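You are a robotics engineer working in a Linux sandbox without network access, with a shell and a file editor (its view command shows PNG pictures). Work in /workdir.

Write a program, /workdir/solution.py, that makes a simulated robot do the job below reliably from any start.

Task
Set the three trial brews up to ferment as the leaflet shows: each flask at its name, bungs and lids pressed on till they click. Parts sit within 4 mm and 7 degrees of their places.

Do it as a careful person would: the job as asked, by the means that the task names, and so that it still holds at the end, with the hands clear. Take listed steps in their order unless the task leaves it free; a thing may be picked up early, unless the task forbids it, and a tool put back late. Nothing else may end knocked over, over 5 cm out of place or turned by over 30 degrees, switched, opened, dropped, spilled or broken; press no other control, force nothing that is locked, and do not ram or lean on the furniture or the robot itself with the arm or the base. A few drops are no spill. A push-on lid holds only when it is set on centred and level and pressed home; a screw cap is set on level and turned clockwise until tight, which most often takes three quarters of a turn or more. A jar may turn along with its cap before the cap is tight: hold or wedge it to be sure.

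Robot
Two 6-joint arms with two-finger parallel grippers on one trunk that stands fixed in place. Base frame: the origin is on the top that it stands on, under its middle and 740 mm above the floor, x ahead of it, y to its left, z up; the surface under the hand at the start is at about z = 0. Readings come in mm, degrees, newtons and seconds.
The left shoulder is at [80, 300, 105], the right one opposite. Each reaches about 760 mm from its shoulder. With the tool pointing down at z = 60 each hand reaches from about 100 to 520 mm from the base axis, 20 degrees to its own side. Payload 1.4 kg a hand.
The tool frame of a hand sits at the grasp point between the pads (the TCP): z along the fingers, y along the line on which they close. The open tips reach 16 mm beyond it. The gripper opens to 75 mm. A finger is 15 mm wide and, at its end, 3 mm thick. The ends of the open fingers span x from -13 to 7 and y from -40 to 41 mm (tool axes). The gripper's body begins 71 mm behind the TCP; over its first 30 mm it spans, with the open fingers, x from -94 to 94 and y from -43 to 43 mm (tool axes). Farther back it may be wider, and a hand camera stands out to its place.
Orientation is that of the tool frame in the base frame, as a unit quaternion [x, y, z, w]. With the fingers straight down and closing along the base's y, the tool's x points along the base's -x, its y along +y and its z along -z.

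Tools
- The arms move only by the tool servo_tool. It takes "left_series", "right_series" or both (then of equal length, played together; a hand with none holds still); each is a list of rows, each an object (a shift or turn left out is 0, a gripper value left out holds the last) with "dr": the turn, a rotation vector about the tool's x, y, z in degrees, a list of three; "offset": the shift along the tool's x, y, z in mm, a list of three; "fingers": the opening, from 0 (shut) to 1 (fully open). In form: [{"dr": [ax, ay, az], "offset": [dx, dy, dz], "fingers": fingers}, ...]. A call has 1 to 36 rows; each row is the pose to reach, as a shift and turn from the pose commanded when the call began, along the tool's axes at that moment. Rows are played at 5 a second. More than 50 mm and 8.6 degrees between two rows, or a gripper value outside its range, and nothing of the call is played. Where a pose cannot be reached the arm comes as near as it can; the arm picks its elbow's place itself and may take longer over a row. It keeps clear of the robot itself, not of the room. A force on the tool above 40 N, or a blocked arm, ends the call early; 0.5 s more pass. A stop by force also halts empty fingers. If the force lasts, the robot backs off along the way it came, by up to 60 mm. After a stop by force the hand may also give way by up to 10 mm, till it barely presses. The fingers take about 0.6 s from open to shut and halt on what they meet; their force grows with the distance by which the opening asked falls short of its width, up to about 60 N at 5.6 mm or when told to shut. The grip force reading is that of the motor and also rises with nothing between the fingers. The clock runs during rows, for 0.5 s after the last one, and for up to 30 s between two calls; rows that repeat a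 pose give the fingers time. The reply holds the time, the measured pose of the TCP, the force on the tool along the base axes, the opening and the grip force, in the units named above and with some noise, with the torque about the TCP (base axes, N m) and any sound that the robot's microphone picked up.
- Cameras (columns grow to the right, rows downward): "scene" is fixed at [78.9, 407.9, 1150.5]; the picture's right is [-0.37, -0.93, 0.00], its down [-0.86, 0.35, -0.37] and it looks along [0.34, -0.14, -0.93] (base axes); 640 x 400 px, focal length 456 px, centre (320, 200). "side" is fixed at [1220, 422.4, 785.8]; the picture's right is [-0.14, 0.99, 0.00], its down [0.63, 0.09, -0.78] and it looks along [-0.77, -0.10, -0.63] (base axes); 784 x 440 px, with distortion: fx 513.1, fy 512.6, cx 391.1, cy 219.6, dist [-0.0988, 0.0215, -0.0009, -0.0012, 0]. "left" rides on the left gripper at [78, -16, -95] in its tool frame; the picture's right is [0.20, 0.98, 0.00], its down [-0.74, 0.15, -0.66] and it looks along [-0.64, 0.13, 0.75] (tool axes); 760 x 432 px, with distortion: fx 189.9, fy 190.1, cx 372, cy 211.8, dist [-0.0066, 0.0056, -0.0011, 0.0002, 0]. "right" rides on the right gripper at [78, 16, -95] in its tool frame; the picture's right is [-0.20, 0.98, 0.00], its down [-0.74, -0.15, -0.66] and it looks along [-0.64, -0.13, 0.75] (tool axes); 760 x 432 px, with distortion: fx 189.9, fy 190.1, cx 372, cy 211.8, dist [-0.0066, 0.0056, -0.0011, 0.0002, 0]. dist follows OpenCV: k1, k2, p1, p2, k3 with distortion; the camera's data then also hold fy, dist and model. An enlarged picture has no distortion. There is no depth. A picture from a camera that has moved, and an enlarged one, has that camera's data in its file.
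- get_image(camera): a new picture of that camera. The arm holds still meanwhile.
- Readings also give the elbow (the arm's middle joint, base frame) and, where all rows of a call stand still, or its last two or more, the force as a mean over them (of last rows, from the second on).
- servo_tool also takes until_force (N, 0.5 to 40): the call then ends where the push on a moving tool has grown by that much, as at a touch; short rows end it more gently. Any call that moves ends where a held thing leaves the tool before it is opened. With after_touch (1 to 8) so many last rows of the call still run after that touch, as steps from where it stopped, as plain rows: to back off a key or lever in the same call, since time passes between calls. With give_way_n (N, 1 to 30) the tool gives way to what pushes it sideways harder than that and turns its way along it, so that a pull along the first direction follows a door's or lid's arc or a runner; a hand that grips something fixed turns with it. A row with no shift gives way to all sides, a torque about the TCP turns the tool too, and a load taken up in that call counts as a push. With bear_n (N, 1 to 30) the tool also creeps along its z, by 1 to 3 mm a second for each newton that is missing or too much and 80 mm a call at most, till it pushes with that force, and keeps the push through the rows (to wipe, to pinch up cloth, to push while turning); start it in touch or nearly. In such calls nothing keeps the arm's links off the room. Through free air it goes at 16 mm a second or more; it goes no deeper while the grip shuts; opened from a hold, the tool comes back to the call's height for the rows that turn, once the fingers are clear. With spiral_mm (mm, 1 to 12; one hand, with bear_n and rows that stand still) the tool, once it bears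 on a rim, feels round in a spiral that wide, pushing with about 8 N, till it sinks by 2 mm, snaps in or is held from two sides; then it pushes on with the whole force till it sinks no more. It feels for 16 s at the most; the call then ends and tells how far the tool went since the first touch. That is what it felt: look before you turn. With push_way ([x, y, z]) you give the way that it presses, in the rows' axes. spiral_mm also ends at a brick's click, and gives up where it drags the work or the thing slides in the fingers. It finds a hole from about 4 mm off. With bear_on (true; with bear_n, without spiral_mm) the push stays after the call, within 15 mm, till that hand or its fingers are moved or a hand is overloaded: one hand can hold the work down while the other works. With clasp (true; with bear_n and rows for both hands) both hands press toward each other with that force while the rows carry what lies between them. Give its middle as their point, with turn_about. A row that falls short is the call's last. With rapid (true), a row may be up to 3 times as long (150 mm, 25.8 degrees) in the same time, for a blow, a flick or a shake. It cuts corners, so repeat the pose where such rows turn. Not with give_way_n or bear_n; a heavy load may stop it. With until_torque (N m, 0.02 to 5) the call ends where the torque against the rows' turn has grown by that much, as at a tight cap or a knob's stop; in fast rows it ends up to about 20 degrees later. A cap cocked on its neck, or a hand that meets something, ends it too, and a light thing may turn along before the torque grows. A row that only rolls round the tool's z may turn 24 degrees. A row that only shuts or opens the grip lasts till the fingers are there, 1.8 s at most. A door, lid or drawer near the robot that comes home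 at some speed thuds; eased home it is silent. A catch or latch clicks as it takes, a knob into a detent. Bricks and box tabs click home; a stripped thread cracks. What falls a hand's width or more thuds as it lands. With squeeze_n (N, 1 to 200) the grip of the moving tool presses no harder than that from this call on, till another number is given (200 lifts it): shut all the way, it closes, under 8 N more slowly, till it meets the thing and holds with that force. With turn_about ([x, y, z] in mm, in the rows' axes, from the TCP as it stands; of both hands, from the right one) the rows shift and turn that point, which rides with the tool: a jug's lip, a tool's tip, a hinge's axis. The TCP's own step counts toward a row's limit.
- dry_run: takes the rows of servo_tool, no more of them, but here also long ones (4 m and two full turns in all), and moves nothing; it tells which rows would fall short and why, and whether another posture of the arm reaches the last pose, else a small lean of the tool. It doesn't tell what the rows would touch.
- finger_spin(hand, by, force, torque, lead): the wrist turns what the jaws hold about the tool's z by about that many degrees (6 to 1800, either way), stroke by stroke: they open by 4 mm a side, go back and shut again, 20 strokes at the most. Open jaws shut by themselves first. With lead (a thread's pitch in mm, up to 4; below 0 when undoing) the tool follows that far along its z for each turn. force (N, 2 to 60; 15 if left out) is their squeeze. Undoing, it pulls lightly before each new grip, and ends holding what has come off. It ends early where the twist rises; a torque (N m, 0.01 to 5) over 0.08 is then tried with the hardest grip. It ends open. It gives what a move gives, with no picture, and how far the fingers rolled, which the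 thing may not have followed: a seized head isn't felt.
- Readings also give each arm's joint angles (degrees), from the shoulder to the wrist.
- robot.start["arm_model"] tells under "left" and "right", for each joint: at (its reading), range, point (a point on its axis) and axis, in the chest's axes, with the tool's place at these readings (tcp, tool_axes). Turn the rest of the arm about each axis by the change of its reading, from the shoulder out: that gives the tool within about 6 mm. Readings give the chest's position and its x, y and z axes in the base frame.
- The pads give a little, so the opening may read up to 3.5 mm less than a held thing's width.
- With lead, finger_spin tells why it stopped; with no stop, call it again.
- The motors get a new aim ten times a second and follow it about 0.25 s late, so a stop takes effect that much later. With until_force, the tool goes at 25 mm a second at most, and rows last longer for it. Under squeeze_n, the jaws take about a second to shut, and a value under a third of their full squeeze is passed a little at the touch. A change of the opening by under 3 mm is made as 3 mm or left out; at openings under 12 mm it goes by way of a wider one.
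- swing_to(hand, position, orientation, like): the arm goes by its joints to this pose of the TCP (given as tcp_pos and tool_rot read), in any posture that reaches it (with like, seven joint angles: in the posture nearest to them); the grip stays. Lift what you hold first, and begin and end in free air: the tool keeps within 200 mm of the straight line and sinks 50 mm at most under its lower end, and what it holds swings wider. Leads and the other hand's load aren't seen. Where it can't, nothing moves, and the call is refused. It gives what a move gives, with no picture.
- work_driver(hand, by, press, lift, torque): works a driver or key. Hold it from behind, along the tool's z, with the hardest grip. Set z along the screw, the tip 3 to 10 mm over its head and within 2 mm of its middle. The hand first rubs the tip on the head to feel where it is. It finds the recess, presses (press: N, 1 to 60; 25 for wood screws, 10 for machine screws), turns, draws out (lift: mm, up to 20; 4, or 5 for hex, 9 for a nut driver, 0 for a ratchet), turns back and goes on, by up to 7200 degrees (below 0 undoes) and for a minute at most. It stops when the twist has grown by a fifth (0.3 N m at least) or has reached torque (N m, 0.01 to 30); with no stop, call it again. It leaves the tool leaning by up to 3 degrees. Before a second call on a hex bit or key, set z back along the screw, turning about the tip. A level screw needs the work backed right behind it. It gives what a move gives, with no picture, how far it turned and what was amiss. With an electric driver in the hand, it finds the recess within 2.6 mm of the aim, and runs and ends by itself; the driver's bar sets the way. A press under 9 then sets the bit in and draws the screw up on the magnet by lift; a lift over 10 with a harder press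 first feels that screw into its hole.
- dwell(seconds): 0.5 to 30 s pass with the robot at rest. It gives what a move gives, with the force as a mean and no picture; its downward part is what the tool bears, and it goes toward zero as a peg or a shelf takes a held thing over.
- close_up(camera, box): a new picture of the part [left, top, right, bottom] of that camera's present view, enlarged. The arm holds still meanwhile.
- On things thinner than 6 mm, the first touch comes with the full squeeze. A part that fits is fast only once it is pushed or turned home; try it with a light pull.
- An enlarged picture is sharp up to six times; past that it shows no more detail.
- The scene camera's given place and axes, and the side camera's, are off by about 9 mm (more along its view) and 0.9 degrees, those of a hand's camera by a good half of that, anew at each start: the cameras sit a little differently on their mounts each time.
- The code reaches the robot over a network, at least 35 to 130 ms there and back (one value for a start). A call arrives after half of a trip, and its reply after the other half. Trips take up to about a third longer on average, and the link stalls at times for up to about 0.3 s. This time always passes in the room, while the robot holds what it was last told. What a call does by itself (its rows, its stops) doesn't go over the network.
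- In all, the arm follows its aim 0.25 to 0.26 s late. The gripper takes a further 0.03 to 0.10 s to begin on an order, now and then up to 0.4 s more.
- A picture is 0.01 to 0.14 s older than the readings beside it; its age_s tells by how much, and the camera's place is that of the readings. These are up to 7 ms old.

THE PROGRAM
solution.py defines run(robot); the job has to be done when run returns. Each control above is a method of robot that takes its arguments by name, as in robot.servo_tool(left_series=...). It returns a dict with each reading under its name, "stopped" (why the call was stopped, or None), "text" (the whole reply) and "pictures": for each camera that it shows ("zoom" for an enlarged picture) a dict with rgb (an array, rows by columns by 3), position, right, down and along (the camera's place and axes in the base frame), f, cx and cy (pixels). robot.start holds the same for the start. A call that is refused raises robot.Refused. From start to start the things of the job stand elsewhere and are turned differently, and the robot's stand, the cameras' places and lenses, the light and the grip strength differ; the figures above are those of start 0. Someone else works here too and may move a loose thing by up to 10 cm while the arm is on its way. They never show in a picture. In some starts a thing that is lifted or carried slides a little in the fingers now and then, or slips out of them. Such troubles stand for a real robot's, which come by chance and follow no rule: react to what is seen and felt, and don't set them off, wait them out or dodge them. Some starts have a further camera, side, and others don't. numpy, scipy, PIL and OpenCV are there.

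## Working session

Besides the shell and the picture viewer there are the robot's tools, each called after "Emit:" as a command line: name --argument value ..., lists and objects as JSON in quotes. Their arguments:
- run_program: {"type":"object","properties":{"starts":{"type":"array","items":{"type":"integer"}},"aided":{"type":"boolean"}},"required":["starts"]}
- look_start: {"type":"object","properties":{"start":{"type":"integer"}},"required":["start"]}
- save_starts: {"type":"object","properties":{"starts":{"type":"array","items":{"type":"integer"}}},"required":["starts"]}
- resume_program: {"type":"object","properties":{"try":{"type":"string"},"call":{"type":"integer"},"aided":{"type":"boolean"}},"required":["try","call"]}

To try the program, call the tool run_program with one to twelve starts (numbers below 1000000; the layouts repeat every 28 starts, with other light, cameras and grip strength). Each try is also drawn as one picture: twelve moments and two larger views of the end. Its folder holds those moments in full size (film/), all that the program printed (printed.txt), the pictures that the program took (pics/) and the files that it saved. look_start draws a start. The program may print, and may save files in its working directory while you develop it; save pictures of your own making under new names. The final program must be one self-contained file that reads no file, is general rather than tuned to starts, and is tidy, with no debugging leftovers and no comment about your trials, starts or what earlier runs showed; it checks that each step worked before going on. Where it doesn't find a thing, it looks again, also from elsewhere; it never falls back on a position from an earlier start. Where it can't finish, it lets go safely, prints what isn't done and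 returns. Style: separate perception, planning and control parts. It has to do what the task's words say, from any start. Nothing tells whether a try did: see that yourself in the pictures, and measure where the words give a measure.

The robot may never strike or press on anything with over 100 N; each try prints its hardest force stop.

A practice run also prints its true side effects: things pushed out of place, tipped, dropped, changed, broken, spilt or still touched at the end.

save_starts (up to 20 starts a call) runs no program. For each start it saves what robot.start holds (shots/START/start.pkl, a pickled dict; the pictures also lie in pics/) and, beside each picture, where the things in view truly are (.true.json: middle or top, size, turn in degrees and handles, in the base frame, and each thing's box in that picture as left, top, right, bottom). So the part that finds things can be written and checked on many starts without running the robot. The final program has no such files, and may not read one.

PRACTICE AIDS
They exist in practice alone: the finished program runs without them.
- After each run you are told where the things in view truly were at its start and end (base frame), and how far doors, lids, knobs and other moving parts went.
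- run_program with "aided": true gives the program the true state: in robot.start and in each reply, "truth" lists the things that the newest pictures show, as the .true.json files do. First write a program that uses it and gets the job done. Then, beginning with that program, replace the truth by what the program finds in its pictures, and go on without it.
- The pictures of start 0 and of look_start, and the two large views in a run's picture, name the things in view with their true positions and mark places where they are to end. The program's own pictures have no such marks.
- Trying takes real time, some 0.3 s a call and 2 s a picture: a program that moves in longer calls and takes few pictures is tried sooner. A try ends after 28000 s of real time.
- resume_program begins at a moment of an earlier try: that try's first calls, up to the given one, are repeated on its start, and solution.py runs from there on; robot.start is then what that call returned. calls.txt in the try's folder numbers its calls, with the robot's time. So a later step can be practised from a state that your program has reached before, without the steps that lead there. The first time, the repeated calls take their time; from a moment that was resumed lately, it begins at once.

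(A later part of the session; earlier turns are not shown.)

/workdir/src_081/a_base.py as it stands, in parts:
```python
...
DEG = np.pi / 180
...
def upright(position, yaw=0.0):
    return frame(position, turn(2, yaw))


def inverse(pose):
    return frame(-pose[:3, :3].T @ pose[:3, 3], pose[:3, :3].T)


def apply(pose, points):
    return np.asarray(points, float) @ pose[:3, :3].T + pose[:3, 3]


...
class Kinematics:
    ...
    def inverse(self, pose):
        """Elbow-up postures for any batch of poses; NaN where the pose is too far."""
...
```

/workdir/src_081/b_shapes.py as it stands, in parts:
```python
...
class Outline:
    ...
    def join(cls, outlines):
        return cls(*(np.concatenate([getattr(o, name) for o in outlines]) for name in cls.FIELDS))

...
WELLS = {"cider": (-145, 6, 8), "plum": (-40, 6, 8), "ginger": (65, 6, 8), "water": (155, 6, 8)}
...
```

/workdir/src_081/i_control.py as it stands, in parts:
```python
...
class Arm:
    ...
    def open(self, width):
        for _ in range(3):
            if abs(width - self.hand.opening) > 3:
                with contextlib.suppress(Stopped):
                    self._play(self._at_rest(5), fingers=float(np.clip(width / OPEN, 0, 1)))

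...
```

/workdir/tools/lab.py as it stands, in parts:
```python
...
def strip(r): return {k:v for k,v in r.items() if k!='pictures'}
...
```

Emit:
run_program --starts '[120,121,122,123,124,125,126,127,128,129,130,131]' --aided false

```text
start 120: the program ran to its end; ended at 1026 s after 837 calls; force stops 0; side effects: none; picture: runs/081_start120/film.png
truly, at the start (base frame, mm): flask stand middle [424.0, 247.0, 12.0], turned -144.0 degrees; cider flask middle [610.0, 432.0, 78.0], turned -139.0 degrees; plum wine flask middle [736.0, 349.0, 78.0], turned -131.0 degrees; ginger beer flask middle [717.0, 500.0, 78.0], turned -138.0 degrees; catch jar middle [615.0, 239.0, 58.0], turned -108.0 degrees; airlock cup middle [424.0, -19.0, 52.0], turned -142.0 degrees; airlock float middle [291.0, 34.0, 15.0], turned -166.0 degrees; airlock cup middle [369.0, -63.0, 52.0], turned -142.0 degrees; airlock float middle [254.0, 67.0, 15.0], turned -126.0 degrees; blow-off tube middle [340.0, -147.0, 88.0], turned 129.0 degrees; bored bung middle [235.0, 10.0, 14.0], turned -148.0 degrees; bored bung middle [206.0, -117.0, 14.0], turned -153.0 degrees; bored bung middle [131.0, -87.0, 14.0], turned -140.0 degrees; airlock lid middle [61.0, 79.0, 6.0], turned -167.0 degrees; airlock lid middle [140.0, 24.0, 6.0], turned -168.0 degrees; airlock holder middle [365.0, -66.0, 35.0], turned -142.0 degrees
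truly, at the end (base frame, mm): flask stand middle [424.0, 247.0, 12.0], turned -144.0 degrees; cider flask middle [544.0, 327.0, 86.0], turned -156.0 degrees; plum wine flask middle [457.0, 266.0, 86.0], turned -180.0 degrees; ginger beer flask middle [372.0, 205.0, 86.0], turned -168.0 degrees; catch jar middle [300.0, 152.0, 66.0], turned -130.0 degrees; airlock cup middle [457.0, 267.0, 195.0], turned -42.0 degrees; airlock float middle [458.0, 266.0, 203.0], turned -148.0 degrees; airlock cup middle [545.0, 328.0, 195.0], turned -64.0 degrees; airlock float middle [547.0, 328.0, 203.0], turned -108.0 degrees; blow-off tube middle [338.0, 181.0, 140.0], turned -145.0 degrees; bored bung middle [544.0, 327.0, 161.0], turned -66.0 degrees; bored bung middle [457.0, 266.0, 161.0], turned -90.0 degrees; bored bung middle [372.0, 205.0, 161.0], turned -78.0 degrees; airlock lid middle [545.0, 328.0, 235.0], turned -19.0 degrees; airlock lid middle [457.0, 267.0, 235.0], turned -95.0 degrees

start 121: the program ran to its end; ended at 1081 s after 961 calls; force stops 0; side effects: none; picture: runs/081_start121/film.png
truly, at the start (base frame, mm): flask stand middle [451.0, 250.0, 12.0], turned -146.0 degrees; cider flask middle [589.0, 533.0, 78.0], turned -108.0 degrees; plum wine flask middle [784.0, 385.0, 78.0], turned -134.0 degrees; ginger beer flask middle [732.0, 520.0, 78.0], turned -124.0 degrees; catch jar middle [652.0, 429.0, 58.0], turned -151.0 degrees; airlock cup middle [435.0, 26.0, 52.0], turned -128.0 degrees; airlock float middle [228.0, 206.0, 15.0], turned -133.0 degrees; airlock cup middle [392.0, -29.0, 52.0], turned -128.0 degrees; airlock float middle [135.0, 124.0, 15.0], turned -109.0 degrees; blow-off tube middle [383.0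, -117.0, 88.0], turned 142.0 degrees; bored bung middle [279.0, 47.0, 14.0], turned -130.0 degrees; bored bung middle [232.0, -10.0, 14.0], turned -126.0 degrees; bored bung middle [194.0, -86.0, 14.0], turned -155.0 degrees; airlock lid middle [139.0, 34.0, 6.0], turned -121.0 degrees; airlock lid middle [68.0, 71.0, 6.0], turned -129.0 degrees; airlock holder middle [389.0, -33.0, 35.0], turned -128.0 degrees
truly, at the end (base frame, mm): flask stand middle [451.0, 251.0, 12.0], turned -146.0 degrees; cider flask middle [573.0, 327.0, 86.0], turned -145.0 degrees; plum wine flask middle [488.0, 269.0, 86.0], turned -178.0 degrees; ginger beer flask middle [399.0, 209.0, 86.0], turned -168.0 degrees; catch jar middle [325.0, 159.0, 66.0], turned 174.0 degrees; airlock cup middle [572.0, 327.0, 195.0], turned -92.0 degrees; airlock float middle [573.0, 328.0, 203.0], turned -57.0 degrees; airlock cup middle [488.0, 269.0, 195.0], turned -20.0 degrees; airlock float middle [488.0, 270.0, 203.0], turned -119.0 degrees; blow-off tube middle [365.0, 186.0, 140.0], turned -146.0 degrees; bored bung middle [488.0, 269.0, 161.0], turned -88.0 degrees; bored bung middle [573.0, 327.0, 161.0], turned -55.0 degrees; bored bung middle [399.0, 209.0, 161.0], turned -78.0 degrees; airlock lid middle [488.0, 269.0, 235.0], turned -68.0 degrees; airlock lid middle [572.0, 327.0, 235.0], turned 4.0 degrees; airlock holder middle [388.0, -32.0, 35.0], turned -128.0 degrees

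start 122: the program ran to its end; ended at 1002 s after 836 calls; force stops 0; side effects: none; picture: runs/081_start122/film.png
truly, at the start (base frame, mm): flask stand middle [447.0, 267.0, 12.0], turned -141.0 degrees; cider flask middle [602.0, 536.0, 78.0], turned -152.0 degrees; plum wine flask middle [788.0, 448.0, 78.0], turned -123.0 degrees; ginger beer flask middle [706.0, 610.0, 78.0], turned -119.0 degrees; catch jar middle [681.0, 297.0, 58.0], turned -144.0 degrees; airlock cup middle [395.0, -37.0, 52.0], turned -112.0 degrees; airlock float middle [269.0, 239.0, 15.0], turned -120.0 degrees; airlock cup middle [369.0, -102.0, 52.0], turned -112.0 degrees; airlock float middle [146.0, 87.0, 15.0], turned -115.0 degrees; blow-off tube middle [384.0, -189.0, 88.0], turned 158.0 degrees; bored bung middle [295.0, 68.0, 14.0], turned -104.0 degrees; bored bung middle [206.0, -18.0, 14.0], turned -132.0 degrees; bored bung middle [202.0, -98.0, 14.0], turned -141.0 degrees; airlock lid middle [126.0, 23.0, 6.0], turned -113.0 degrees; airlock lid middle [95.0, -62.0, 6.0], turned -121.0 degrees; airlock holder middle [367.0, -106.0, 35.0], turned -112.0 degrees
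truly, at the end (base frame, mm): flask stand middle [447.0, 267.0, 12.0], turned -141.0 degrees; cider flask middle [562.0, 355.0, 86.0], turned 160.0 degrees; plum wine flask middle [482.0, 290.0, 86.0], turned -175.0 degrees; ginger beer flask middle [400.0, 221.0, 86.0], turned -171.0 degrees; catch jar middle [329.0, 164.0, 66.0], turned -169.0 degrees; airlock cup middle [482.0, 290.0, 195.0], turned -38.0 degrees; airlock float middle [563.0, 356.0, 203.0], turned -64.0 degrees; airlock cup middle [562.0, 355.0, 195.0], turned -51.0 degrees; airlock float middle [481.0, 289.0, 203.0], turned -14.0 degrees; blow-off tube middle [367.0, 195.0, 141.0], turned -141.0 degrees; bored bung middle [562.0, 355.0, 161.0], turned -110.0 degrees; bored bung middle [482.0, 290.0, 161.0], turned -85.0 degrees; bored bung middle [400.0, 221.0, 161.0], turned -81.0 degrees; airlock lid middle [482.0, 290.0, 235.0], turned -7.0 degrees; airlock lid middle [562.0, 355.0, 235.0], turned 4.0 degrees; airlock holder middle [365.0, -103.0, 35.0], turned -113.0 degrees

start 123: the program ran to its end; ended at 868 s after 715 calls; force stops 0; side effects: none; picture: runs/081_start123/film.png
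truly, at the start (base frame, mm): flask stand middle [275.0, 284.0, 12.0], turned -89.0 degrees; cider flask middle [136.0, 544.0, 78.0], turned -88.0 degrees; plum wine flask middle [495.0, 612.0, 78.0], turned -115.0 degrees; ginger beer flask middle [242.0, 733.0, 78.0], turned -98.0 degrees; catch jar middle [403.0, 401.0, 58.0], turned -72.0 degrees; airlock cup middle [462.0, 35.0, 52.0], turned -69.0 degrees; airlock float middle [165.0, 105.0, 15.0], turned -65.0 degrees; airlock cup middle [487.0, -31.0, 52.0], turned -69.0 degrees; airlock float middle [135.0, -19.0, 15.0], turned -109.0 degrees; blow-off tube middle [558.0, -84.0, 88.0], turned -159.0 degrees; bored bung middle [378.0, 14.0, 14.0], turned -82.0 degrees; bored bung middle [318.0, 41.0, 14.0], turned -104.0 degrees; bored bung middle [323.0, -132.0, 14.0], turned -71.0 degrees; airlock lid middle [191.0, -82.0, 6.0], turned -128.0 degrees; airlock lid middle [201.0, -171.0, 6.0], turned -116.0 degrees; leaflet middle [605.0, 298.0, 133.0], turned -89.0 degrees
truly, at the end (base frame, mm): flask stand middle [275.0, 284.0, 12.0], turned -89.0 degrees; cider flask middle [278.0, 427.0, 86.0], turned -129.0 degrees; plum wine flask middle [279.0, 322.0, 86.0], turned -130.0 degrees; ginger beer flask middle [280.0, 221.0, 86.0], turned 145.0 degrees; catch jar middle [283.0, 128.0, 66.0], turned -129.0 degrees; airlock cup middle [279.0, 322.0, 195.0], turned -28.0 degrees; airlock float middle [278.0, 427.0, 203.0], turned 63.0 degrees; airlock cup middle [278.0, 427.0, 195.0], turned 9.0 degrees; airlock float middle [279.0, 323.0, 203.0], turned -18.0 degrees; blow-off tube middle [282.0, 177.0, 142.0], turned -88.0 degrees; bored bung middle [279.0, 322.0, 161.0], turned -40.0 degrees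; bored bung middle [278.0, 427.0, 161.0], turned -39.0 degrees; bored bung middle [280.0, 221.0, 161.0], turned -35.0 degrees; airlock lid middle [279.0, 322.0, 235.0], turned -50.0 degrees; airlock lid middle [278.0, 427.0, 235.0], turned -14.0 degrees

start 124: the program ran to its end; ended at 1024 s after 806 calls; force stops 0; side effects: none; picture: runs/081_start124/film.png
truly, at the start (base frame, mm): flask stand middle [428.0, 236.0, 12.0], turned -136.0 degrees; cider flask middle [642.0, 435.0, 78.0], turned -135.0 degrees; plum wine flask middle [763.0, 335.0, 78.0], turned -118.0 degrees; ginger beer flask middle [758.0, 487.0, 78.0], turned -97.0 degrees; catch jar middle [559.0, 199.0, 58.0], turned -173.0 degrees; airlock cup middle [347.0, -10.0, 52.0], turned -103.0 degrees; airlock float middle [182.0, 109.0, 15.0], turned -130.0 degrees; airlock cup middle [331.0, -78.0, 52.0], turned -103.0 degrees; airlock float middle [85.0, 99.0, 15.0], turned -123.0 degrees; blow-off tube middle [360.0, -162.0, 88.0], turned 167.0 degrees; bored bung middle [230.0, 13.0, 14.0], turned -161.0 degrees; bored bung middle [179.0, -35.0, 14.0], turned -142.0 degrees; bored bung middle [131.0, -120.0, 14.0], turned -137.0 degrees; airlock lid middle [105.0, -15.0, 6.0], turned -105.0 degrees; airlock lid middle [25.0, -111.0, 6.0], turned -118.0 degrees; airlock holder middle [330.0, -83.0, 35.0], turned -103.0 degrees
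truly, at the end (base frame, mm): flask stand middle [428.0, 236.0, 12.0], turned -136.0 degrees; cider flask middle [536.0, 335.0, 86.0], turned -127.0 degrees; plum wine flask middle [461.0, 261.0, 86.0], turned -141.0 degrees; ginger beer flask middle [383.0, 186.0, 86.0], turned -162.0 degrees; catch jar middle [318.0, 123.0, 66.0], turned 170.0 degrees; airlock cup middle [461.0, 261.0, 195.0], turned -51.0 degrees; airlock float middle [461.0, 262.0, 203.0], turned -43.0 degrees; airlock cup middle [536.0, 335.0, 195.0], turned -37.0 degrees; airlock float middle [537.0, 336.0, 203.0], turned 6.0 degrees; blow-off tube middle [353.0, 157.0, 140.0], turned -137.0 degrees; bored bung middle [536.0, 335.0, 161.0], turned -127.0 degrees; bored bung middle [461.0, 261.0, 161.0], turned -141.0 degrees; bored bung middle [383.0, 186.0, 161.0], turned -72.0 degrees; airlock lid middle [461.0, 261.0, 235.0], turned 59.0 degrees; airlock lid middle [536.0, 335.0, 235.0], turned 64.0 degrees

start 125: the program ran to its end; ended at 1096 s after 900 calls; force stops 0; side effects: none; picture: runs/081_start125/film.png
truly, at the start (base frame, mm): flask stand middle [430.0, 235.0, 12.0], turned -129.0 degrees; cider flask middle [606.0, 445.0, 78.0], turned -112.0 degrees; plum wine flask middle [742.0, 345.0, 78.0], turned -118.0 degrees; ginger beer flask middle [707.0, 526.0, 78.0], turned -114.0 degrees; catch jar middle [615.0, 213.0, 58.0], turned -152.0 degrees; airlock cup middle [458.0, -28.0, 52.0], turned -141.0 degrees; airlock float middle [123.0, 164.0, 15.0], turned -164.0 degrees; airlock cup middle [404.0, -72.0, 52.0], turned -141.0 degrees; airlock float middle [238.0, 60.0, 15.0], turned -101.0 degrees; blow-off tube middle [375.0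, -156.0, 88.0], turned 129.0 degrees; bored bung middle [359.0, 5.0, 14.0], turned -132.0 degrees; bored bung middle [221.0, -55.0, 14.0], turned -145.0 degrees; bored bung middle [233.0, -142.0, 14.0], turned -136.0 degrees; airlock lid middle [181.0, 42.0, 6.0], turned -135.0 degrees; airlock lid middle [135.0, -161.0, 6.0], turned -166.0 degrees; airlock holder middle [400.0, -75.0, 35.0], turned -141.0 degrees
truly, at the end (base frame, mm): flask stand middle [430.0, 236.0, 12.0], turned -129.0 degrees; cider flask middle [523.0, 345.0, 86.0], turned -123.0 degrees; plum wine flask middle [458.0, 264.0, 86.0], turned -157.0 degrees; ginger beer flask middle [393.0, 184.0, 86.0], turned -117.0 degrees; catch jar middle [336.0, 110.0, 66.0], turned 177.0 degrees; airlock cup middle [458.0, 264.0, 195.0], turned -41.0 degrees; airlock float middle [523.0, 345.0, 203.0], turned -122.0 degrees; airlock cup middle [522.0, 345.0, 195.0], turned -33.0 degrees; airlock float middle [458.0, 264.0, 203.0], turned -67.0 degrees; blow-off tube middle [366.0, 149.0, 142.0], turned -128.0 degrees; bored bung middle [523.0, 345.0, 161.0], turned -123.0 degrees; bored bung middle [458.0, 264.0, 161.0], turned -67.0 degrees; bored bung middle [393.0, 184.0, 161.0], turned -117.0 degrees; airlock lid middle [458.0, 264.0, 235.0], turned -67.0 degrees; airlock lid middle [522.0, 345.0, 235.0], turned -19.0 degrees; airlock holder middle [398.0, -69.0, 35.0], turned -143.0 degrees

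start 126: the program ran to its end; ended at 1007 s after 812 calls; force stops 0; side effects: none; picture: runs/081_start126/film.png
truly, at the start (base frame, mm): flask stand middle [431.0, 266.0, 12.0], turned -135.0 degrees; cider flask middle [484.0, 526.0, 78.0], turned -112.0 degrees; plum wine flask middle [620.0, 511.0, 78.0], turned -125.0 degrees; ginger beer flask middle [793.0, 542.0, 78.0], turned -123.0 degrees; catch jar middle [682.0, 307.0, 58.0], turned -109.0 degrees; airlock cup middle [327.0, 6.0, 52.0], turned -140.0 degrees; airlock float middle [211.0, 236.0, 15.0], turned -132.0 degrees; airlock cup middle [274.0, -40.0, 52.0], turned -140.0 degrees; airlock float middle [202.0, 133.0, 15.0], turned -116.0 degrees; blow-off tube middle [247.0, -124.0, 88.0], turned 130.0 degrees; bored bung middle [235.0, 90.0, 14.0], turned -134.0 degrees; bored bung middle [172.0, 30.0, 14.0], turned -139.0 degrees; bored bung middle [135.0, -57.0, 14.0], turned -156.0 degrees; airlock lid middle [49.0, 113.0, 6.0], turned -121.0 degrees; airlock lid middle [125.0, 82.0, 6.0], turned -169.0 degrees; airlock holder middle [270.0, -43.0, 35.0], turned -140.0 degrees
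truly, at the end (base frame, mm): flask stand middle [431.0, 266.0, 12.0], turned -135.0 degrees; cider flask middle [538.0, 362.0, 86.0], turned -147.0 degrees; plum wine flask middle [462.0, 289.0, 86.0], turned -147.0 degrees; ginger beer flask middle [387.0, 216.0, 86.0], turned -167.0 degrees; catch jar middle [324.0, 153.0, 66.0], turned -138.0 degrees; airlock cup middle [538.0, 362.0, 195.0], turned -80.0 degrees; airlock float middle [539.0, 362.0, 203.0], turned -33.0 degrees; airlock cup middle [462.0, 289.0, 195.0], turned -8.0 degrees; airlock float middle [464.0, 290.0, 203.0], turned -34.0 degrees; blow-off tube middle [357.0, 187.0, 140.0], turned -135.0 degrees; bored bung middle [462.0, 289.0, 161.0], turned -57.0 degrees; bored bung middle [387.0, 216.0, 161.0], turned -77.0 degrees; bored bung middle [538.0, 362.0, 161.0], turned -57.0 degrees; airlock lid middle [538.0, 362.0, 235.0], turned 49.0 degrees; airlock lid middle [462.0, 289.0, 235.0], turned -59.0 degrees

start 127: the program ran to its end; ended at 933 s after 813 calls; force stops 0; side effects: none; picture: runs/081_start127/film.png
truly, at the start (base frame, mm): flask stand middle [417.0, 231.0, 12.0], turned -133.0 degrees; cider flask middle [592.0, 467.0, 78.0], turned -145.0 degrees; plum wine flask middle [789.0, 339.0, 78.0], turned -120.0 degrees; ginger beer flask middle [719.0, 538.0, 78.0], turned -124.0 degrees; catch jar middle [671.0, 258.0, 58.0], turned -136.0 degrees; airlock cup middle [457.0, -27.0, 52.0], turned -160.0 degrees; airlock float middle [211.0, 58.0, 15.0], turned -117.0 degrees; airlock cup middle [391.0, -51.0, 52.0], turned -160.0 degrees; airlock float middle [133.0, 88.0, 15.0], turned -147.0 degrees; blow-off tube middle [336.0,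 -121.0, 88.0], turned 110.0 degrees; bored bung middle [180.0, 145.0, 14.0], turned -166.0 degrees; bored bung middle [264.0, 37.0, 14.0], turned -151.0 degrees; bored bung middle [224.0, -109.0, 14.0], turned -166.0 degrees; airlock lid middle [152.0, -58.0, 6.0], turned -169.0 degrees; airlock lid middle [81.0, -168.0, 6.0], turned -149.0 degrees; airlock holder middle [386.0, -53.0, 35.0], turned -160.0 degrees
truly, at the end (base frame, mm): flask stand middle [417.0, 231.0, 12.0], turned -133.0 degrees; cider flask middle [518.0, 333.0, 86.0], turned -150.0 degrees; plum wine flask middle [448.0, 257.0, 86.0], turned -153.0 degrees; ginger beer flask middle [375.0, 179.0, 86.0], turned -125.0 degrees; catch jar middle [316.0, 112.0, 66.0], turned -165.0 degrees; airlock cup middle [448.0, 256.0, 195.0], turned -86.0 degrees; airlock float middle [449.0, 256.0, 203.0], turned -78.0 degrees; airlock cup middle [518.0, 333.0, 195.0], turned -78.0 degrees; airlock float middle [518.0, 332.0, 203.0], turned -30.0 degrees; blow-off tube middle [348.0, 148.0, 140.0], turned -132.0 degrees; bored bung middle [448.0, 257.0, 161.0], turned -153.0 degrees; bored bung middle [518.0, 333.0, 161.0], turned -150.0 degrees; bored bung middle [375.0, 179.0, 161.0], turned -125.0 degrees; airlock lid middle [448.0, 256.0, 235.0], turned -103.0 degrees; airlock lid middle [518.0, 333.0, 235.0], turned -46.0 degrees; airlock holder middle [385.0, -51.0, 35.0], turned -161.0 degrees

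start 128: the program ran to its end; ended at 982 s after 901 calls; force stops 0; side effects: none; picture: runs/081_start128/film.png
truly, at the start (base frame, mm): flask stand middle [436.0, 269.0, 12.0], turned -133.0 degrees; cider flask middle [591.0, 538.0, 78.0], turned -161.0 degrees; plum wine flask middle [746.0, 494.0, 78.0], turned -124.0 degrees; ginger beer flask middle [672.0, 656.0, 78.0], turned -114.0 degrees; catch jar middle [597.0, 251.0, 58.0], turned -158.0 degrees; airlock cup middle [363.0, -3.0, 52.0], turned -116.0 degrees; airlock float middle [209.0, 147.0, 15.0], turned -115.0 degrees; airlock cup middle [332.0, -65.0, 52.0], turned -116.0 degrees; airlock float middle [156.0, 25.0, 15.0], turned -152.0 degrees; blow-off tube middle [341.0, -153.0, 88.0], turned 154.0 degrees; bored bung middle [225.0, 85.0, 14.0], turned -110.0 degrees; bored bung middle [240.0, 9.0, 14.0], turned -151.0 degrees; bored bung middle [109.0, -39.0, 14.0], turned -100.0 degrees; airlock lid middle [137.0, 179.0, 6.0], turned -160.0 degrees; airlock lid middle [84.0, 68.0, 6.0], turned -133.0 degrees; airlock holder middle [330.0, -70.0, 35.0], turned -116.0 degrees
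truly, at the end (base frame, mm): flask stand middle [436.0, 269.0, 12.0], turned -133.0 degrees; cider flask middle [537.0, 373.0, 86.0], turned -167.0 degrees; plum wine flask middle [466.0, 294.0, 86.0], turned -153.0 degrees; ginger beer flask middle [396.0, 219.0, 86.0], turned -131.0 degrees; catch jar middle [334.0, 151.0, 66.0], turned -177.0 degrees; airlock cup middle [536.0, 373.0, 195.0], turned -66.0 degrees; airlock float middle [536.0, 373.0, 203.0], turned -26.0 degrees; airlock cup middle [466.0, 294.0, 195.0], turned -8.0 degrees; airlock float middle [466.0, 293.0, 203.0], turned -86.0 degrees; blow-off tube middle [367.0, 187.0, 142.0], turned -133.0 degrees; bored bung middle [466.0, 294.0, 161.0], turned -63.0 degrees; bored bung middle [396.0, 219.0, 161.0], turned -131.0 degrees; bored bung middle [537.0, 373.0, 161.0], turned 13.0 degrees; airlock lid middle [536.0, 373.0, 235.0], turned -142.0 degrees; airlock lid middle [466.0, 294.0, 235.0], turned -6.0 degrees; airlock holder middle [328.0, -68.0, 35.0], turned -117.0 degrees

start 129: the program ran to its end; ended at 1135 s after 985 calls; force stops 0; side effects: none; picture: runs/081_start129/film.png
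truly, at the start (base frame, mm): flask stand middle [443.0, 260.0, 12.0], turned -142.0 degrees; cider flask middle [671.0, 480.0, 78.0], turned -132.0 degrees; plum wine flask middle [822.0, 337.0, 78.0], turned -140.0 degrees; ginger beer flask middle [706.0, 590.0, 78.0], turned -168.0 degrees; catch jar middle [693.0, 275.0, 58.0], turned -141.0 degrees; airlock cup middle [402.0, -63.0, 52.0], turned -157.0 degrees; airlock float middle [200.0, 204.0, 15.0], turned -129.0 degrees; airlock cup middle [337.0, -90.0, 52.0], turned -157.0 degrees; airlock float middle [172.0, 88.0, 15.0], turned -118.0 degrees; blow-off tube middle [286.0, -162.0, 88.0], turned 113.0 degrees; bored bung middle [269.0, 61.0, 14.0], turned -161.0 degrees; bored bung middle [223.0, 6.0, 14.0], turned -154.0 degrees; bored bung middle [177.0, -71.0, 14.0], turned -126.0 degrees; airlock lid middle [108.0, 53.0, 6.0], turned -116.0 degrees; airlock lid middle [49.0, 107.0, 6.0], turned -125.0 degrees; airlock holder middle [333.0, -92.0, 35.0], turned -157.0 degrees
truly, at the end (base frame, mm): flask stand middle [443.0, 260.0, 12.0], turned -142.0 degrees; cider flask middle [562.0, 345.0, 86.0], turned -174.0 degrees; plum wine flask middle [476.0, 280.0, 86.0], turned 174.0 degrees; ginger beer flask middle [393.0, 216.0, 86.0], turned 176.0 degrees; catch jar middle [322.0, 160.0, 66.0], turned -173.0 degrees; airlock cup middle [476.0, 280.0, 195.0], turned -56.0 degrees; airlock float middle [562.0, 345.0, 203.0], turned -37.0 degrees; airlock cup middle [562.0, 345.0, 195.0], turned -101.0 degrees; airlock float middle [476.0, 279.0, 203.0], turned -127.0 degrees; blow-off tube middle [360.0, 190.0, 140.0], turned -142.0 degrees; bored bung middle [561.0, 345.0, 161.0], turned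 -174.0 degrees; bored bung middle [477.0, 280.0, 161.0], turned -96.0 degrees; bored bung middle [393.0, 216.0, 161.0], turned -94.0 degrees; airlock lid middle [476.0, 280.0, 235.0], turned 15.0 degrees; airlock lid middle [562.0, 345.0, 235.0], turned -84.0 degrees; airlock holder middle [331.0, -89.0, 35.0], turned -157.0 degrees

start 130: the program ran to its end; ended at 953 s after 836 calls; force stops 0; side effects: none; picture: runs/081_start130/film.png
truly, at the start (base frame, mm): flask stand middle [426.0, 295.0, 12.0], turned -125.0 degrees; cider flask middle [544.0, 593.0, 78.0], turned -131.0 degrees; plum wine flask middle [702.0, 459.0, 78.0], turned -153.0 degrees; ginger beer flask middle [672.0, 621.0, 78.0], turned -122.0 degrees; catch jar middle [708.0, 335.0, 58.0], turned -131.0 degrees; airlock cup middle [386.0, -43.0, 52.0], turned -170.0 degrees; airlock float middle [134.0, 234.0, 15.0], turned -147.0 degrees; airlock cup middle [317.0, -55.0, 52.0], turned -170.0 degrees; airlock float middle [162.0, 200.0, 15.0], turned -163.0 degrees; blow-off tube middle [251.0, -114.0, 88.0], turned 100.0 degrees; bored bung middle [264.0, 71.0, 14.0], turned -138.0 degrees; bored bung middle [192.0, 54.0, 14.0], turned -139.0 degrees; bored bung middle [108.0, -50.0, 14.0], turned -123.0 degrees; airlock lid middle [47.0, 143.0, 6.0], turned -161.0 degrees; airlock lid middle [101.0, 95.0, 6.0], turned -115.0 degrees; airlock holder middle [312.0, -55.0, 35.0], turned -170.0 degrees
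truly, at the end (base frame, mm): flask stand middle [426.0, 295.0, 12.0], turned -125.0 degrees; cider flask middle [512.0, 410.0, 86.0], turned -168.0 degrees; plum wine flask middle [451.0, 324.0, 86.0], turned 180.0 degrees; ginger beer flask middle [393.0, 241.0, 86.0], turned 161.0 degrees; catch jar middle [340.0, 164.0, 66.0], turned -164.0 degrees; airlock cup middle [451.0, 324.0, 195.0], turned -50.0 degrees; airlock float middle [514.0, 410.0, 203.0], turned -59.0 degrees; airlock cup middle [513.0, 410.0, 195.0], turned -97.0 degrees; airlock float middle [453.0, 325.0, 203.0], turned 163.0 degrees; blow-off tube middle [368.0, 205.0, 142.0], turned -125.0 degrees; bored bung middle [451.0, 324.0, 161.0], turned -90.0 degrees; bored bung middle [393.0, 241.0, 161.0], turned -109.0 degrees; bored bung middle [512.0, 410.0, 161.0], turned 12.0 degrees; airlock lid middle [513.0, 410.0, 235.0], turned -15.0 degrees; airlock lid middle [451.0, 324.0, 235.0], turned 2.0 degrees; airlock holder middle [312.0, -53.0, 35.0], turned -170.0 degrees

start 131: the program ran to its end; ended at 1021 s after 844 calls; force stops 0; side effects: none; picture: runs/081_start131/film.png
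truly, at the start (base frame, mm): flask stand middle [413.0, 319.0, 12.0], turned -125.0 degrees; cider flask middle [611.0, 535.0, 78.0], turned -140.0 degrees; plum wine flask middle [735.0, 504.0, 78.0], turned -129.0 degrees; ginger beer flask middle [599.0, 665.0, 78.0], turned -120.0 degrees; catch jar middle [634.0, 226.0, 58.0], turned -102.0 degrees; airlock cup middle [292.0, -25.0, 52.0], turned -99.0 degrees; airlock float middle [276.0, 113.0, 15.0], turned -115.0 degrees; airlock cup middle [282.0, -95.0, 52.0], turned -99.0 degrees; blow-off tube middle [317.0, -176.0, 88.0], turned 171.0 degrees; bored bung middle [371.0, 19.0, 14.0], turned -159.0 degrees; bored bung middle [195.0, 67.0, 14.0], turned -156.0 degrees; bored bung middle [129.0, -40.0, 14.0], turned -153.0 degrees; airlock lid middle [53.0, 143.0, 6.0], turned -165.0 degrees; airlock lid middle [97.0, 48.0, 6.0], turned -173.0 degrees; airlock holder middle [281.0, -100.0, 35.0], turned -99.0 degrees; leaflet middle [708.0, 70.0, 133.0], turned -135.0 degrees
truly, at the end (base frame, mm): flask stand middle [413.0, 319.0, 12.0], turned -125.0 degrees; cider flask middle [500.0, 436.0, 86.0], turned -159.0 degrees; plum wine flask middle [442.0, 346.0, 86.0], turned 163.0 degrees; ginger beer flask middle [379.0, 263.0, 86.0], turned 157.0 degrees; catch jar middle [327.0, 188.0, 66.0], turned -117.0 degrees; airlock cup middle [442.0, 346.0, 195.0], turned -22.0 degrees; airlock float middle [441.0, 344.0, 203.0], turned -95.0 degrees; airlock cup middle [501.0, 436.0, 195.0], turned -23.0 degrees; airlock float middle [502.0, 437.0, 203.0], turned -26.0 degrees; blow-off tube middle [317.0, -176.0, 88.0], turned 171.0 degrees; bored bung middle [500.0, 436.0, 161.0], turned -69.0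 degrees; bored bung middle [379.0, 263.0, 161.0], turned -113.0 degrees; bored bung middle [442.0, 346.0, 161.0], turned -17.0 degrees; airlock lid middle [53.0, 143.0, 6.0], turned -165.0 degrees; airlock lid middle [442.0, 346.0, 235.0], turned -20.0 degrees; airlock holder middle [281.0, -99.0, 35.0], turned -99.0 degrees
Stopped, because no arm can bring the lid to its place. Not in place: lid (cider), tube (ginger).
```

```bash
cd /workdir; cat > tools/judge.py <<'E'
# lines: start  stand x y yaw | cider | plum | ginger | jar | tube x y z yaw | floats | lids
import sys, numpy as np
exec(open('/workdir/tools/dev.py').read())
for l in sys.stdin:
    if not l.strip(): continue
    p=[np.array(x.split(),float) for x in l.split('|')]; S=inverse(upright((*p[0][1:3],0),p[0][3]*DEG)); out=[]
    rel=lambda v,x:(apply(S,np.array([*v[:2],0.]))[:2]-(x,6))
    for n,v in zip(('cider','plum','ginger','water'),p[1:5]): out.append(f'{n[:2]} {np.hypot(*rel(v,WELLS[n][0])):.1f}')
    out.append(f'tube {np.linalg.norm([*rel(p[5],108.7),p[5][2]-142]):.1f}')
    for name,vs in (('float',p[6]),('lid',p[7])):
        out.append(name+' '+' '.join(f"{min(np.hypot(*rel(v,WELLS[n][0])) for n in ('cider','plum')):.1f}" for v in vs.reshape(-1,2)))
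    print(int(p[0][0]),' '.join(out))
E
python3 tools/judge.py <<'E'
120 424 247 -144|544 327|457 266|372 205|300 152|338 181 140|458 266 547 328|545 328 457 267
121 451 251 -146|573 327|488 269|399 209|325 159|365 186 140|573 328 488 270|488 269 572 327
122 447 267 -141|562 355|482 290|400 221|329 164|367 195 141|563 356 481 289|482 290 562 355
123 275 284 -89|278 427|279 322|280 221|283 128|282 177 142|278 427 279 323|279 322 278 427
124 428 236 -136|536 335|461 261|383 186|318 123|353 157 140|461 262 537 336|461 261 536 335
125 430 236 -129|523 345|458 264|393 184|336 110|366 149 142|523 345 458 264|458 264 522 345
126 431 266 -135|538 362|462 289|387 216|324 153|357 187 140|539 362 464 290|538 362 462 289
127 417 231 -133|518 333|448 257|375 179|316 112|348 148 140|449 256 518 332|448 256 518 333
128 436 269 -133|537 373|466 294|396 219|334 151|367 187 142|536 373 466 293|536 373 466 294
129 443 260 -142|562 345|476 280|393 216|322 160|360 190 140|562 345 476 279|476 280 562 345
130 426 295 -125|512 410|451 324|393 241|340 164|368 205 142|514 410 453 325|513 410 451 324
E
cat runs/081_start1[23]*/printed.txt
```

```text
120 ci 0.9 pl 2.9 gi 3.1 wa 2.3 tube 3.7 float 1.9 2.3 lid 0.6 3.2
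121 ci 1.6 pl 0.8 gi 1.6 wa 0.9 tube 2.3 float 1.8 1.7 lid 0.8 2.6
122 ci 2.0 pl 2.5 gi 0.5 wa 1.5 tube 1.6 float 2.5 1.7 lid 2.5 2.0
123 ci 2.1 pl 2.5 gi 2.8 wa 1.3 tube 1.8 float 2.1 1.7 lid 2.5 2.1
124 ci 2.6 pl 1.5 gi 2.5 wa 2.9 tube 2.4 float 2.5 3.6 lid 1.5 2.6
125 ci 2.9 pl 2.0 gi 2.4 wa 2.1 tube 1.3 float 2.9 2.0 lid 2.0 3.9
126 ci 2.3 pl 1.8 gi 2.3 wa 1.8 tube 3.2 float 2.6 0.5 lid 2.3 1.8
127 ci 2.3 pl 1.1 gi 2.1 wa 1.6 tube 2.2 float 0.4 2.5 lid 0.7 2.3
128 ci 3.1 pl 1.7 gi 1.6 wa 0.9 tube 1.8 float 3.9 2.0 lid 3.9 1.7
129 ci 1.1 pl 2.2 gi 2.6 wa 2.6 tube 2.8 float 1.1 2.4 lid 2.2 1.1
130 ci 2.1 pl 2.9 gi 2.8 wa 2.1 tube 2.5 float 0.3 1.1 lid 1.1 2.9
Stopped, because no arm can bring the lid to its place. Not in place: lid (cider), tube (ginger).
```

View /workdir/runs/081_start131/film.png

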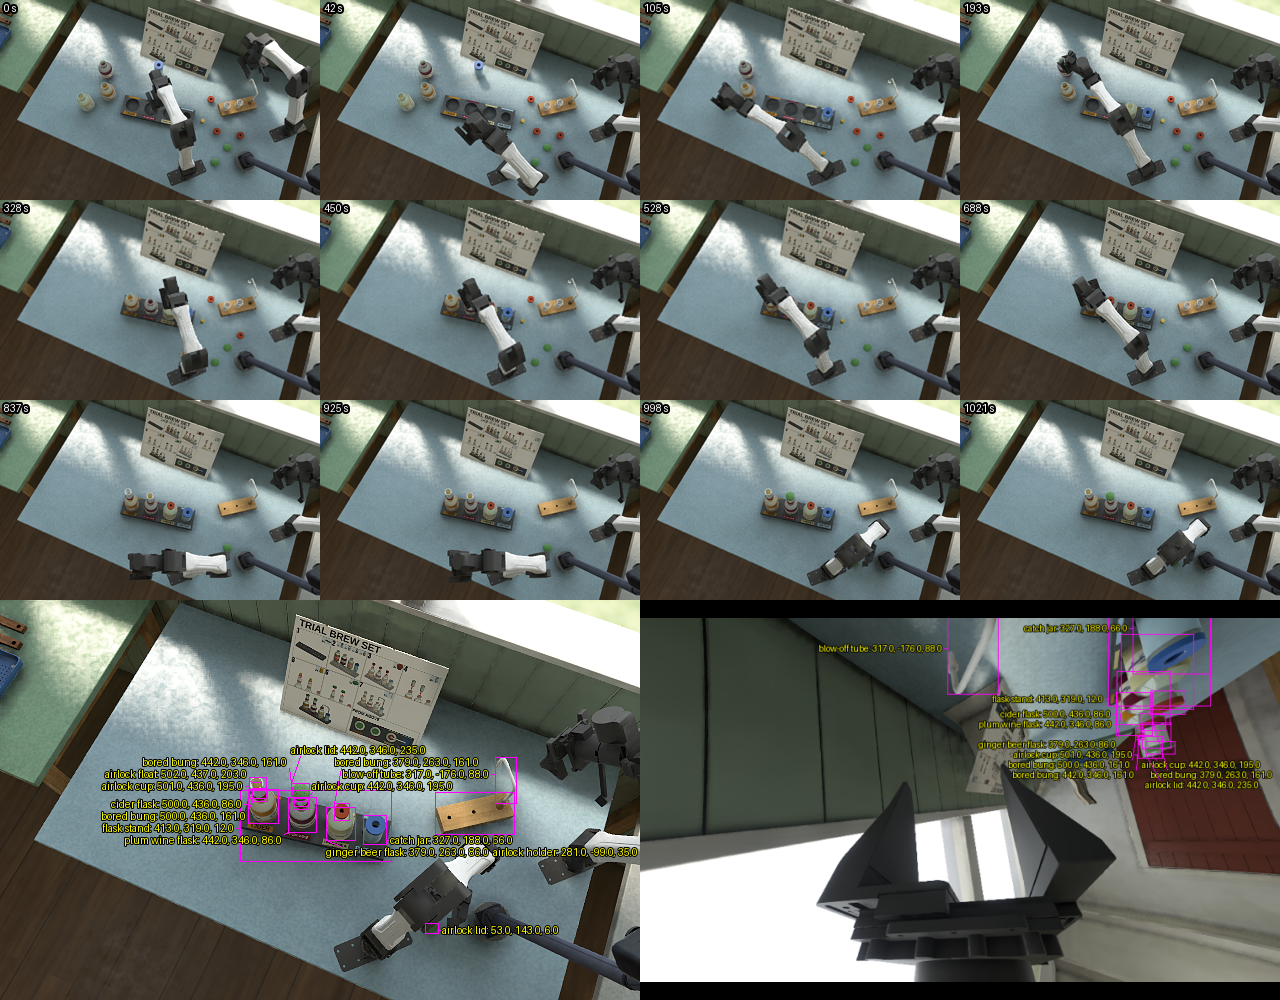

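```bash
cd /workdir; tail -45 runs/081_start131/calls.txt | tr '\n' ';'; echo; for r in runs/077_start103 runs/068_start19 runs/078_start102; do echo $r; cut -c1-130 $r/log.txt | grep -v "round\| miss \| bear " | grep -A14 "place lid" | grep "place\|chose\|take\|FAIL\|!!\|park"; done; cat src/g_plan.py
```

```text
800 969.8 s servo_tool;801 969.9 s close_up;802 971.5 s servo_tool;803 971.6 s close_up;804 973.2 s servo_tool;805 973.3 s close_up;806 976.6 s servo_tool;807 976.7 s close_up;808 978.6 s servo_tool;809 980.3 s servo_tool;810 983.1 s servo_tool;811 983.2 s close_up;812 984.0 s get_image;813 989.0 s servo_tool;814 989.1 s get_image;815 991.2 s servo_tool;816 991.3 s get_image;817 991.6 s close_up;818 992.8 s servo_tool;819 994.5 s servo_tool;820 995.3 s swing_to;821 997.6 s get_image;822 997.9 s get_image;823 999.7 s servo_tool;824 999.8 s get_image;825 1000.0 s close_up;826 1001.3 s servo_tool;827 1002.9 s servo_tool;828 1003.8 s swing_to;829 1006.0 s get_image;830 1006.4 s get_image;831 1008.1 s servo_tool;832 1008.2 s get_image;833 1008.5 s close_up;834 1009.8 s servo_tool;835 1011.4 s servo_tool;836 1012.2 s swing_to;837 1014.5 s get_image;838 1014.8 s get_image;839 1016.6 s servo_tool;840 1016.7 s get_image;841 1017.0 s close_up;842 1018.4 s servo_tool;843 1020.1 s servo_tool;844 1020.9 s swing_to;
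runs/077_start103
[712 t747] place lid:pl lid:ci
 chose ('lid', 'plum') 0.96 [89.8 44.3]
 [712 t747] park R 1.22
 [712 t747] take L lid h-121/p40 on cup
[760 t805] place lid:ci
 chose None 0.55 [ 44.9 142.6]
 [760 t805] park R 1.22
 [760 t805] take L lid h-50/p-30 on bench
  FAIL put there is no free way for the arm
[795 t848] place lid:ci
 chose ('lid', 'cider') 0.76 [368.7 541.4]
 [795 t848] park R 1.22
 [795 t848] take L lid h37/p45 on cup
runs/068_start19
[708 t749] place lid:pl lid:ci
 chose ('lid', 'plum') 0.97 [86.5 52.3]
 [708 t749] park R 1.22
 [708 t749] take L lid h-131/p35
[751 t805] place lid:ci
 chose None 0.52 [ 40.5 150. ]
 [751 t805] park R 1.22
 [751 t805] take L lid h-50/p-30
  !! 758 ["left hand out of reach, approached as far as the arm can: row 2 (row 2: the arm would meet the robot's body; short by 3
  FAIL glide out of reach, approached as far as the arm can: row 2 (row 2: the arm would meet the robot's body; short by 3.0 mm an
[760 t816] place lid:ci
 chose None 0.36 [ 41.  149.9]
 [760 t816] park R 1.22
 [760 t816] take L lid h-50/p-30
  !! 766 ["left hand out of reach, approached as far as the arm can: row 3 (row 3: the arm would meet the robot's body; short by 5
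  FAIL glide out of reach, approached as far as the arm can: row 3 (row 3: the arm would meet the robot's body; short by 5.0 mm an
[768 t823] place lid:ci
 chose None 0.29 [ 41.  149.9]
 [768 t823] park R 1.22
 [768 t823] take L lid h-58/p-25
[801 t864] place lid:ci
 chose ('lid', 'cider') 0.74 [324.7 497.5]
 [801 t864] park R 1.22
 [801 t864] take L lid h37/p45
runs/078_start102
# ======================================================================================
# PLANNING: clearance
# ======================================================================================

class Fence:
    """The area that the arms keep over: where things and robot stood at first, and some way round,
    but not behind the leaflet, where there may be a wall."""

    def __init__(self, world):
        feet = [hull.corners for hand in world.hands.values() for hull in foot_hulls(hand.kinematics)]
        things = [apply(thing.pose, thing.shape.corners) for thing in world.things]
        points = np.vstack(feet + things + [hand.home for hand in world.hands.values()])
        self.lines = lines = ConvexHull(points[:, :2]).equations
        allowance = 250.0
        if world.all("leaflet") and world.all("stand"):
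            across = world.one("leaflet").pose[:2, 1]
            back = across * np.sign(across @ (world.one("leaflet").pose[:2, 3] - world.one("stand").pose[:2, 3]))
            allowance = np.where(lines[:, :2] @ back > 0.85, 25.0, allowance)
        self.normals, self.offsets = lines[:, :2], lines[:, 2] - allowance

    def on_bench(self, points):
        """Whether there is surely bench under each point."""
        return (points[:, :2] @ self.lines[:, :2].T + self.lines[:, 2]).max(1) < -30

    def gaps(self, balls):
        return -((balls[..., :2] @ self.normals.T + self.offsets).max(-1) + balls[..., 3]).max(-1)


class Clearance:
    """How near an arm comes to everything else, for batches of tool poses."""

    FAR = 40.0
    FINGER_SKIN = [(s, hull.skin(14)) for s, hull in FINGER_HULLS]
    BODY_SKIN = GRIPPER_BODY.skin(28)

    def __init__(self, world, hand, opening, places=None, close=(), load=None, alone=False):
        """places: poses that some things are to be taken at (None: gone); close: things that the
        fingertips, like the table, may come up to; load: points of a held thing in tool axes;
        alone: whether the other arm will have made way."""
        self.hand, self.fence, self.berth, places = hand, world.fence, world.berth, places or {}
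        fingers = np.concatenate([points + (0, s * opening / 2, 0) for s, points in self.FINGER_SKIN])
        points = np.concatenate([fingers, self.BODY_SKIN] + ([] if load is None else [load]))
        self.tool = np.concatenate([np.c_[points, np.zeros(len(points))], camera_balls(hand.kinematics)])
        count = len(self.tool) + len(LINK_BALLS)
        self.sparse = np.r_[0:len(self.tool) - 6:6, len(self.tool) - 6:count]
        self.slimming = world.daring * np.r_[np.zeros(len(self.tool)), LINK_MARGINS]
        self.tips = np.zeros(count, bool)
        self.tips[:len(fingers)] = bool(close) & (fingers[:, 2] > -45)
        whole, tool_only = np.ones(count, bool), np.arange(count) < len(self.tool)
        self.things, self.guarded = [(hull, whole) for hull in MAST], [(hull, whole) for hull in MAST]
        for thing in world.things:
            pose = places.get(thing, thing.pose)
            if pose is not None and (thing in places or thing.parent is not hand):
                self.things += [(hull.moved(pose), ~(self.tips & (thing in close))) for hull in thing.shape.hulls]
        other = next(other for other in world.hands.values() if other is not hand)
        kept_out = whole.copy()
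        kept_out[:len(points)] = False
        kept_out[:len(fingers)] = (fingers[:, 0] > -26) & (np.abs(fingers[:, 2] + 33) < 34)
        for owner, exposed in ((hand, tool_only), (other, whole)):
            self.things += [(hull, exposed) for hull in foot_hulls(owner.kinematics)]
            self.guarded += [(hull, exposed & kept_out) for hull in keep_out(owner.kinematics)]
        self.other_links = link_balls(other.kinematics, other.read)[None, :1 if alone else None]
        if not alone:
            tool = Hull(np.concatenate([fingers, self.BODY_SKIN, camera_balls(other.kinematics)[:, :3]]))
            self.things.append((tool.moved(other.pose), whole))
            self.guarded.append((tool.moved(other.kinematics.forward(other.read)), whole))

    def _balls(self, poses, links):
        tool = self.tool[:, :3] @ poses[:, :3, :3].transpose(0, 2, 1) + poses[:, None, :3, 3]
        tool = np.concatenate([tool, np.broadcast_to(self.tool[:, 3:], tool.shape[:2] + (1,))], -1)
        return np.concatenate([tool, links], 1)

    def true_gaps(self, postures):
        """The least gap to things, bench and fence."""
        balls = self._balls(self.hand.misplacement @ self.hand.kinematics.forward(postures), self.hand.balls(postures))
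        balls[..., 3] -= self.slimming
        gaps = [self._hull_gaps(balls, self.things), (balls[:, ~self.tips, 2] - balls[:, ~self.tips, 3]).min(1)]
        return np.min(gaps + ([self.fence.gaps(balls[:, self.sparse])] if self.fence else []), axis=0)

    def guarded_gaps(self, postures):
        """The least gap to what the robot itself keeps clear of; it goes by its readings."""
        kinematics, readings = self.hand.kinematics, postures - self.hand.errors[0]
        links = link_balls(kinematics, readings)
        balls = self._balls(kinematics.forward(readings), links)
        return np.min([self._hull_gaps(balls, self.guarded),
                       self._ball_gaps(balls[:, self.sparse[:-len(LINK_BALLS)]], links[:, :5]) - 10,
                       self._ball_gaps(balls[:, self.sparse], self.other_links) - 30], axis=0) - self.berth

    def _hull_gaps(self, balls, obstacles):
        centres, radii = np.ascontiguousarray(balls.transpose(2, 0, 1)[:3]), balls[0, :, 3]
        lows, highs = centres - radii - self.FAR, centres + radii + self.FAR
        lowest, highest, gaps = lows.min(2), highs.max(2), np.full(len(balls), self.FAR)
        for hull, exposed in obstacles:
            low, high = hull.corners.min(0)[:, None], hull.corners.max(0)[:, None]
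            poses = np.flatnonzero(((lowest < high) & (highest > low)).all(0))
            near = ((lows[:, poses] < high[..., None]) & (highs[:, poses] > low[..., None])).all(0) & exposed
            rows, columns = np.nonzero(near)
            np.minimum.at(gaps, poses[rows], hull.distance(balls[poses[rows], columns, :3]) - radii[columns])
        return gaps

    @staticmethod
    def _ball_gaps(some, others):
        apart = np.linalg.norm(some[:, :, None, :3] - others[:, None, :, :3], axis=-1)
        return (apart - some[:, :, None, 3] - others[:, None, :, 3]).min((1, 2))

    def judge(self, poses, push=0.0):
        """The gap and the joints' room at each pose; both are below 0 where it can't be reached.

        push: a downward force for which the motors must be able to aim ahead.
        """
        postures = self.hand.posture_for(poses)
        gaps, room = np.full(len(poses), -1.0), self.hand.room(postures)
        reached = np.flatnonzero(room > 0)
        for batch in (reached[k:k + 200] for k in range(0, len(reached), 200)):
            gaps[batch] = np.minimum(self.true_gaps(postures[batch]), self.guarded_gaps(postures[batch]))
            if push:
                aims = np.array([q + self.hand.kinematics.lag_for(q, -push * UP) for q in postures[batch]])
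                room[batch] = np.minimum(room[batch], self.hand.room(aims) + 2 * DEG)
                gaps[batch] = np.minimum(gaps[batch], self.guarded_gaps(aims))
        return gaps, room


# ======================================================================================
# PLANNING: ways through the air
# ======================================================================================

class Router:
    """Finds a way for a tool that stays about as level as it is at the way's ends.

    A stance is (bearing, radius, height, heading less bearing, pitch, bank), seen from the arm's foot.
    """

    SCALE = np.array([400.0, 1, 1, 220, 220, 220])
    GAP = 22.0

    def __init__(self, clearance, rng, sway):
        """sway: how far the pitch may stray on the way."""
        self.clearance, self.rng, self.sway = clearance, rng, sway
        self.foot = clearance.hand.kinematics.base

    def stance(self, pose):
        x, y, z = pose[:3, 3] - self.foot
        bearing, (heading, pitch, bank) = np.arctan2(y, x), tool_angles(pose)
        return np.array([bearing, np.hypot(x, y), z, wrap(heading - bearing), pitch, bank])

    def poses(self, stances):
        bearing, radius, height, swing, pitch, bank = stances.T
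        positions = np.c_[radius * np.cos(bearing), radius * np.sin(bearing), height] + self.foot
        return frame(positions, tool_rotation(bearing + swing, pitch, bank))

    def line(self, start, end, step):
        count = int(np.linalg.norm((end - start) * self.SCALE) / step) + 1
        return start + np.linspace(0, 1, count + 1)[:, None] * (end - start)

    def free(self, stances):
        """Near the way's ends, no more gap and room are asked for than the ends have."""
        gaps, room = self.clearance.judge(self.poses(stances))
        away = np.linalg.norm((stances[:, None] - self.ends) * self.SCALE, axis=-1)
        wanted_gap = np.minimum((self.end_gaps - 1.5 + 0.15 * away).min(1), self.gap)
        wanted_room = np.minimum((self.end_room - DEG + 0.02 * DEG * away).min(1), 3 * DEG)
        return (gaps >= wanted_gap) & (room >= wanted_room)

    def passable(self, start, end):
        return self.free(self.line(start, end, 14)).all()

    def way(self, start, end):
        """The corners of a free way between two poses, as stances."""
        self.ends = np.array([self.stance(start), self.stance(end)])
        self.end_gaps, self.end_room = self.clearance.judge(self.poses(self.ends))
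        for self.gap, count in ((self.GAP, 300), (self.GAP, 900), (0.5 * self.GAP, 1200)):
            if self.passable(*self.ends):
                return self.ends
            corners = self._search(np.vstack([self.ends, self._samples(count)]))
            if corners is not None:
                return self._straighten(corners)
        raise Failure("there is no free way for the arm")

    def _samples(self, count):
        share = np.clip(self.rng.uniform(-0.35, 1.35, (3 * count, 1)), 0, 1)
        scatter = self.rng.standard_normal((3 * count, 6)) * self.rng.uniform(0.1, 1, (3 * count, 1))
        stances = self.ends[0] + share * (self.ends[1] - self.ends[0]) + scatter * (0.35, 130, 0, 0.4, 0.35, 0)
        stances[:, 2] += np.abs(scatter[:, 2]) * 170
        stances[:, 4] = np.clip(stances[:, 4], self.ends[:, 4].min() - self.sway, self.ends[:, 4].max() + self.sway)
        stances = stances[self.clearance.hand.room(self.clearance.hand.posture_for(self.poses(stances))) > 0][:count]
        return stances[self.free(stances)]

    def _search(self, nodes):
        """The shortest and lowest way over a graph whose edges are tested only when they are wanted."""
        scaled = nodes * self.SCALE
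        lengths = np.linalg.norm(scaled[:, None] - scaled, axis=-1)
        linked = lengths <= np.sort(lengths, axis=1)[:, [min(14, len(nodes) - 1)]]
        linked[:2] |= lengths[:2] < 200
        costs = lengths * (1 + (nodes[:, None, 2] + nodes[:, 2]) / 600) * (linked | linked.T)
        passed = set()
        for _ in range(250):
            before = dijkstra(costs, indices=1, return_predecessors=True)[1]
            if before[0] < 0:
                return None
            route = [0]
            while route[-1] != 1:
                route.append(before[route[-1]])
            for a, b in itertools.pairwise(route):
                if (a, b) not in passed and not self.passable(nodes[a], nodes[b]):
                    costs[a, b] = costs[b, a] = 0
                    break
                passed.add((a, b))
            else:
                return nodes[route]
        return None

    def _straighten(self, corners):
        kept = [0]
        while kept[-1] < len(corners) - 1:
            kept.append(next(k for k in range(len(corners) - 1, kept[-1], -1)
                             if k == kept[-1] + 1 or self.passable(corners[kept[-1]], corners[k])))
        return corners[kept]
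```

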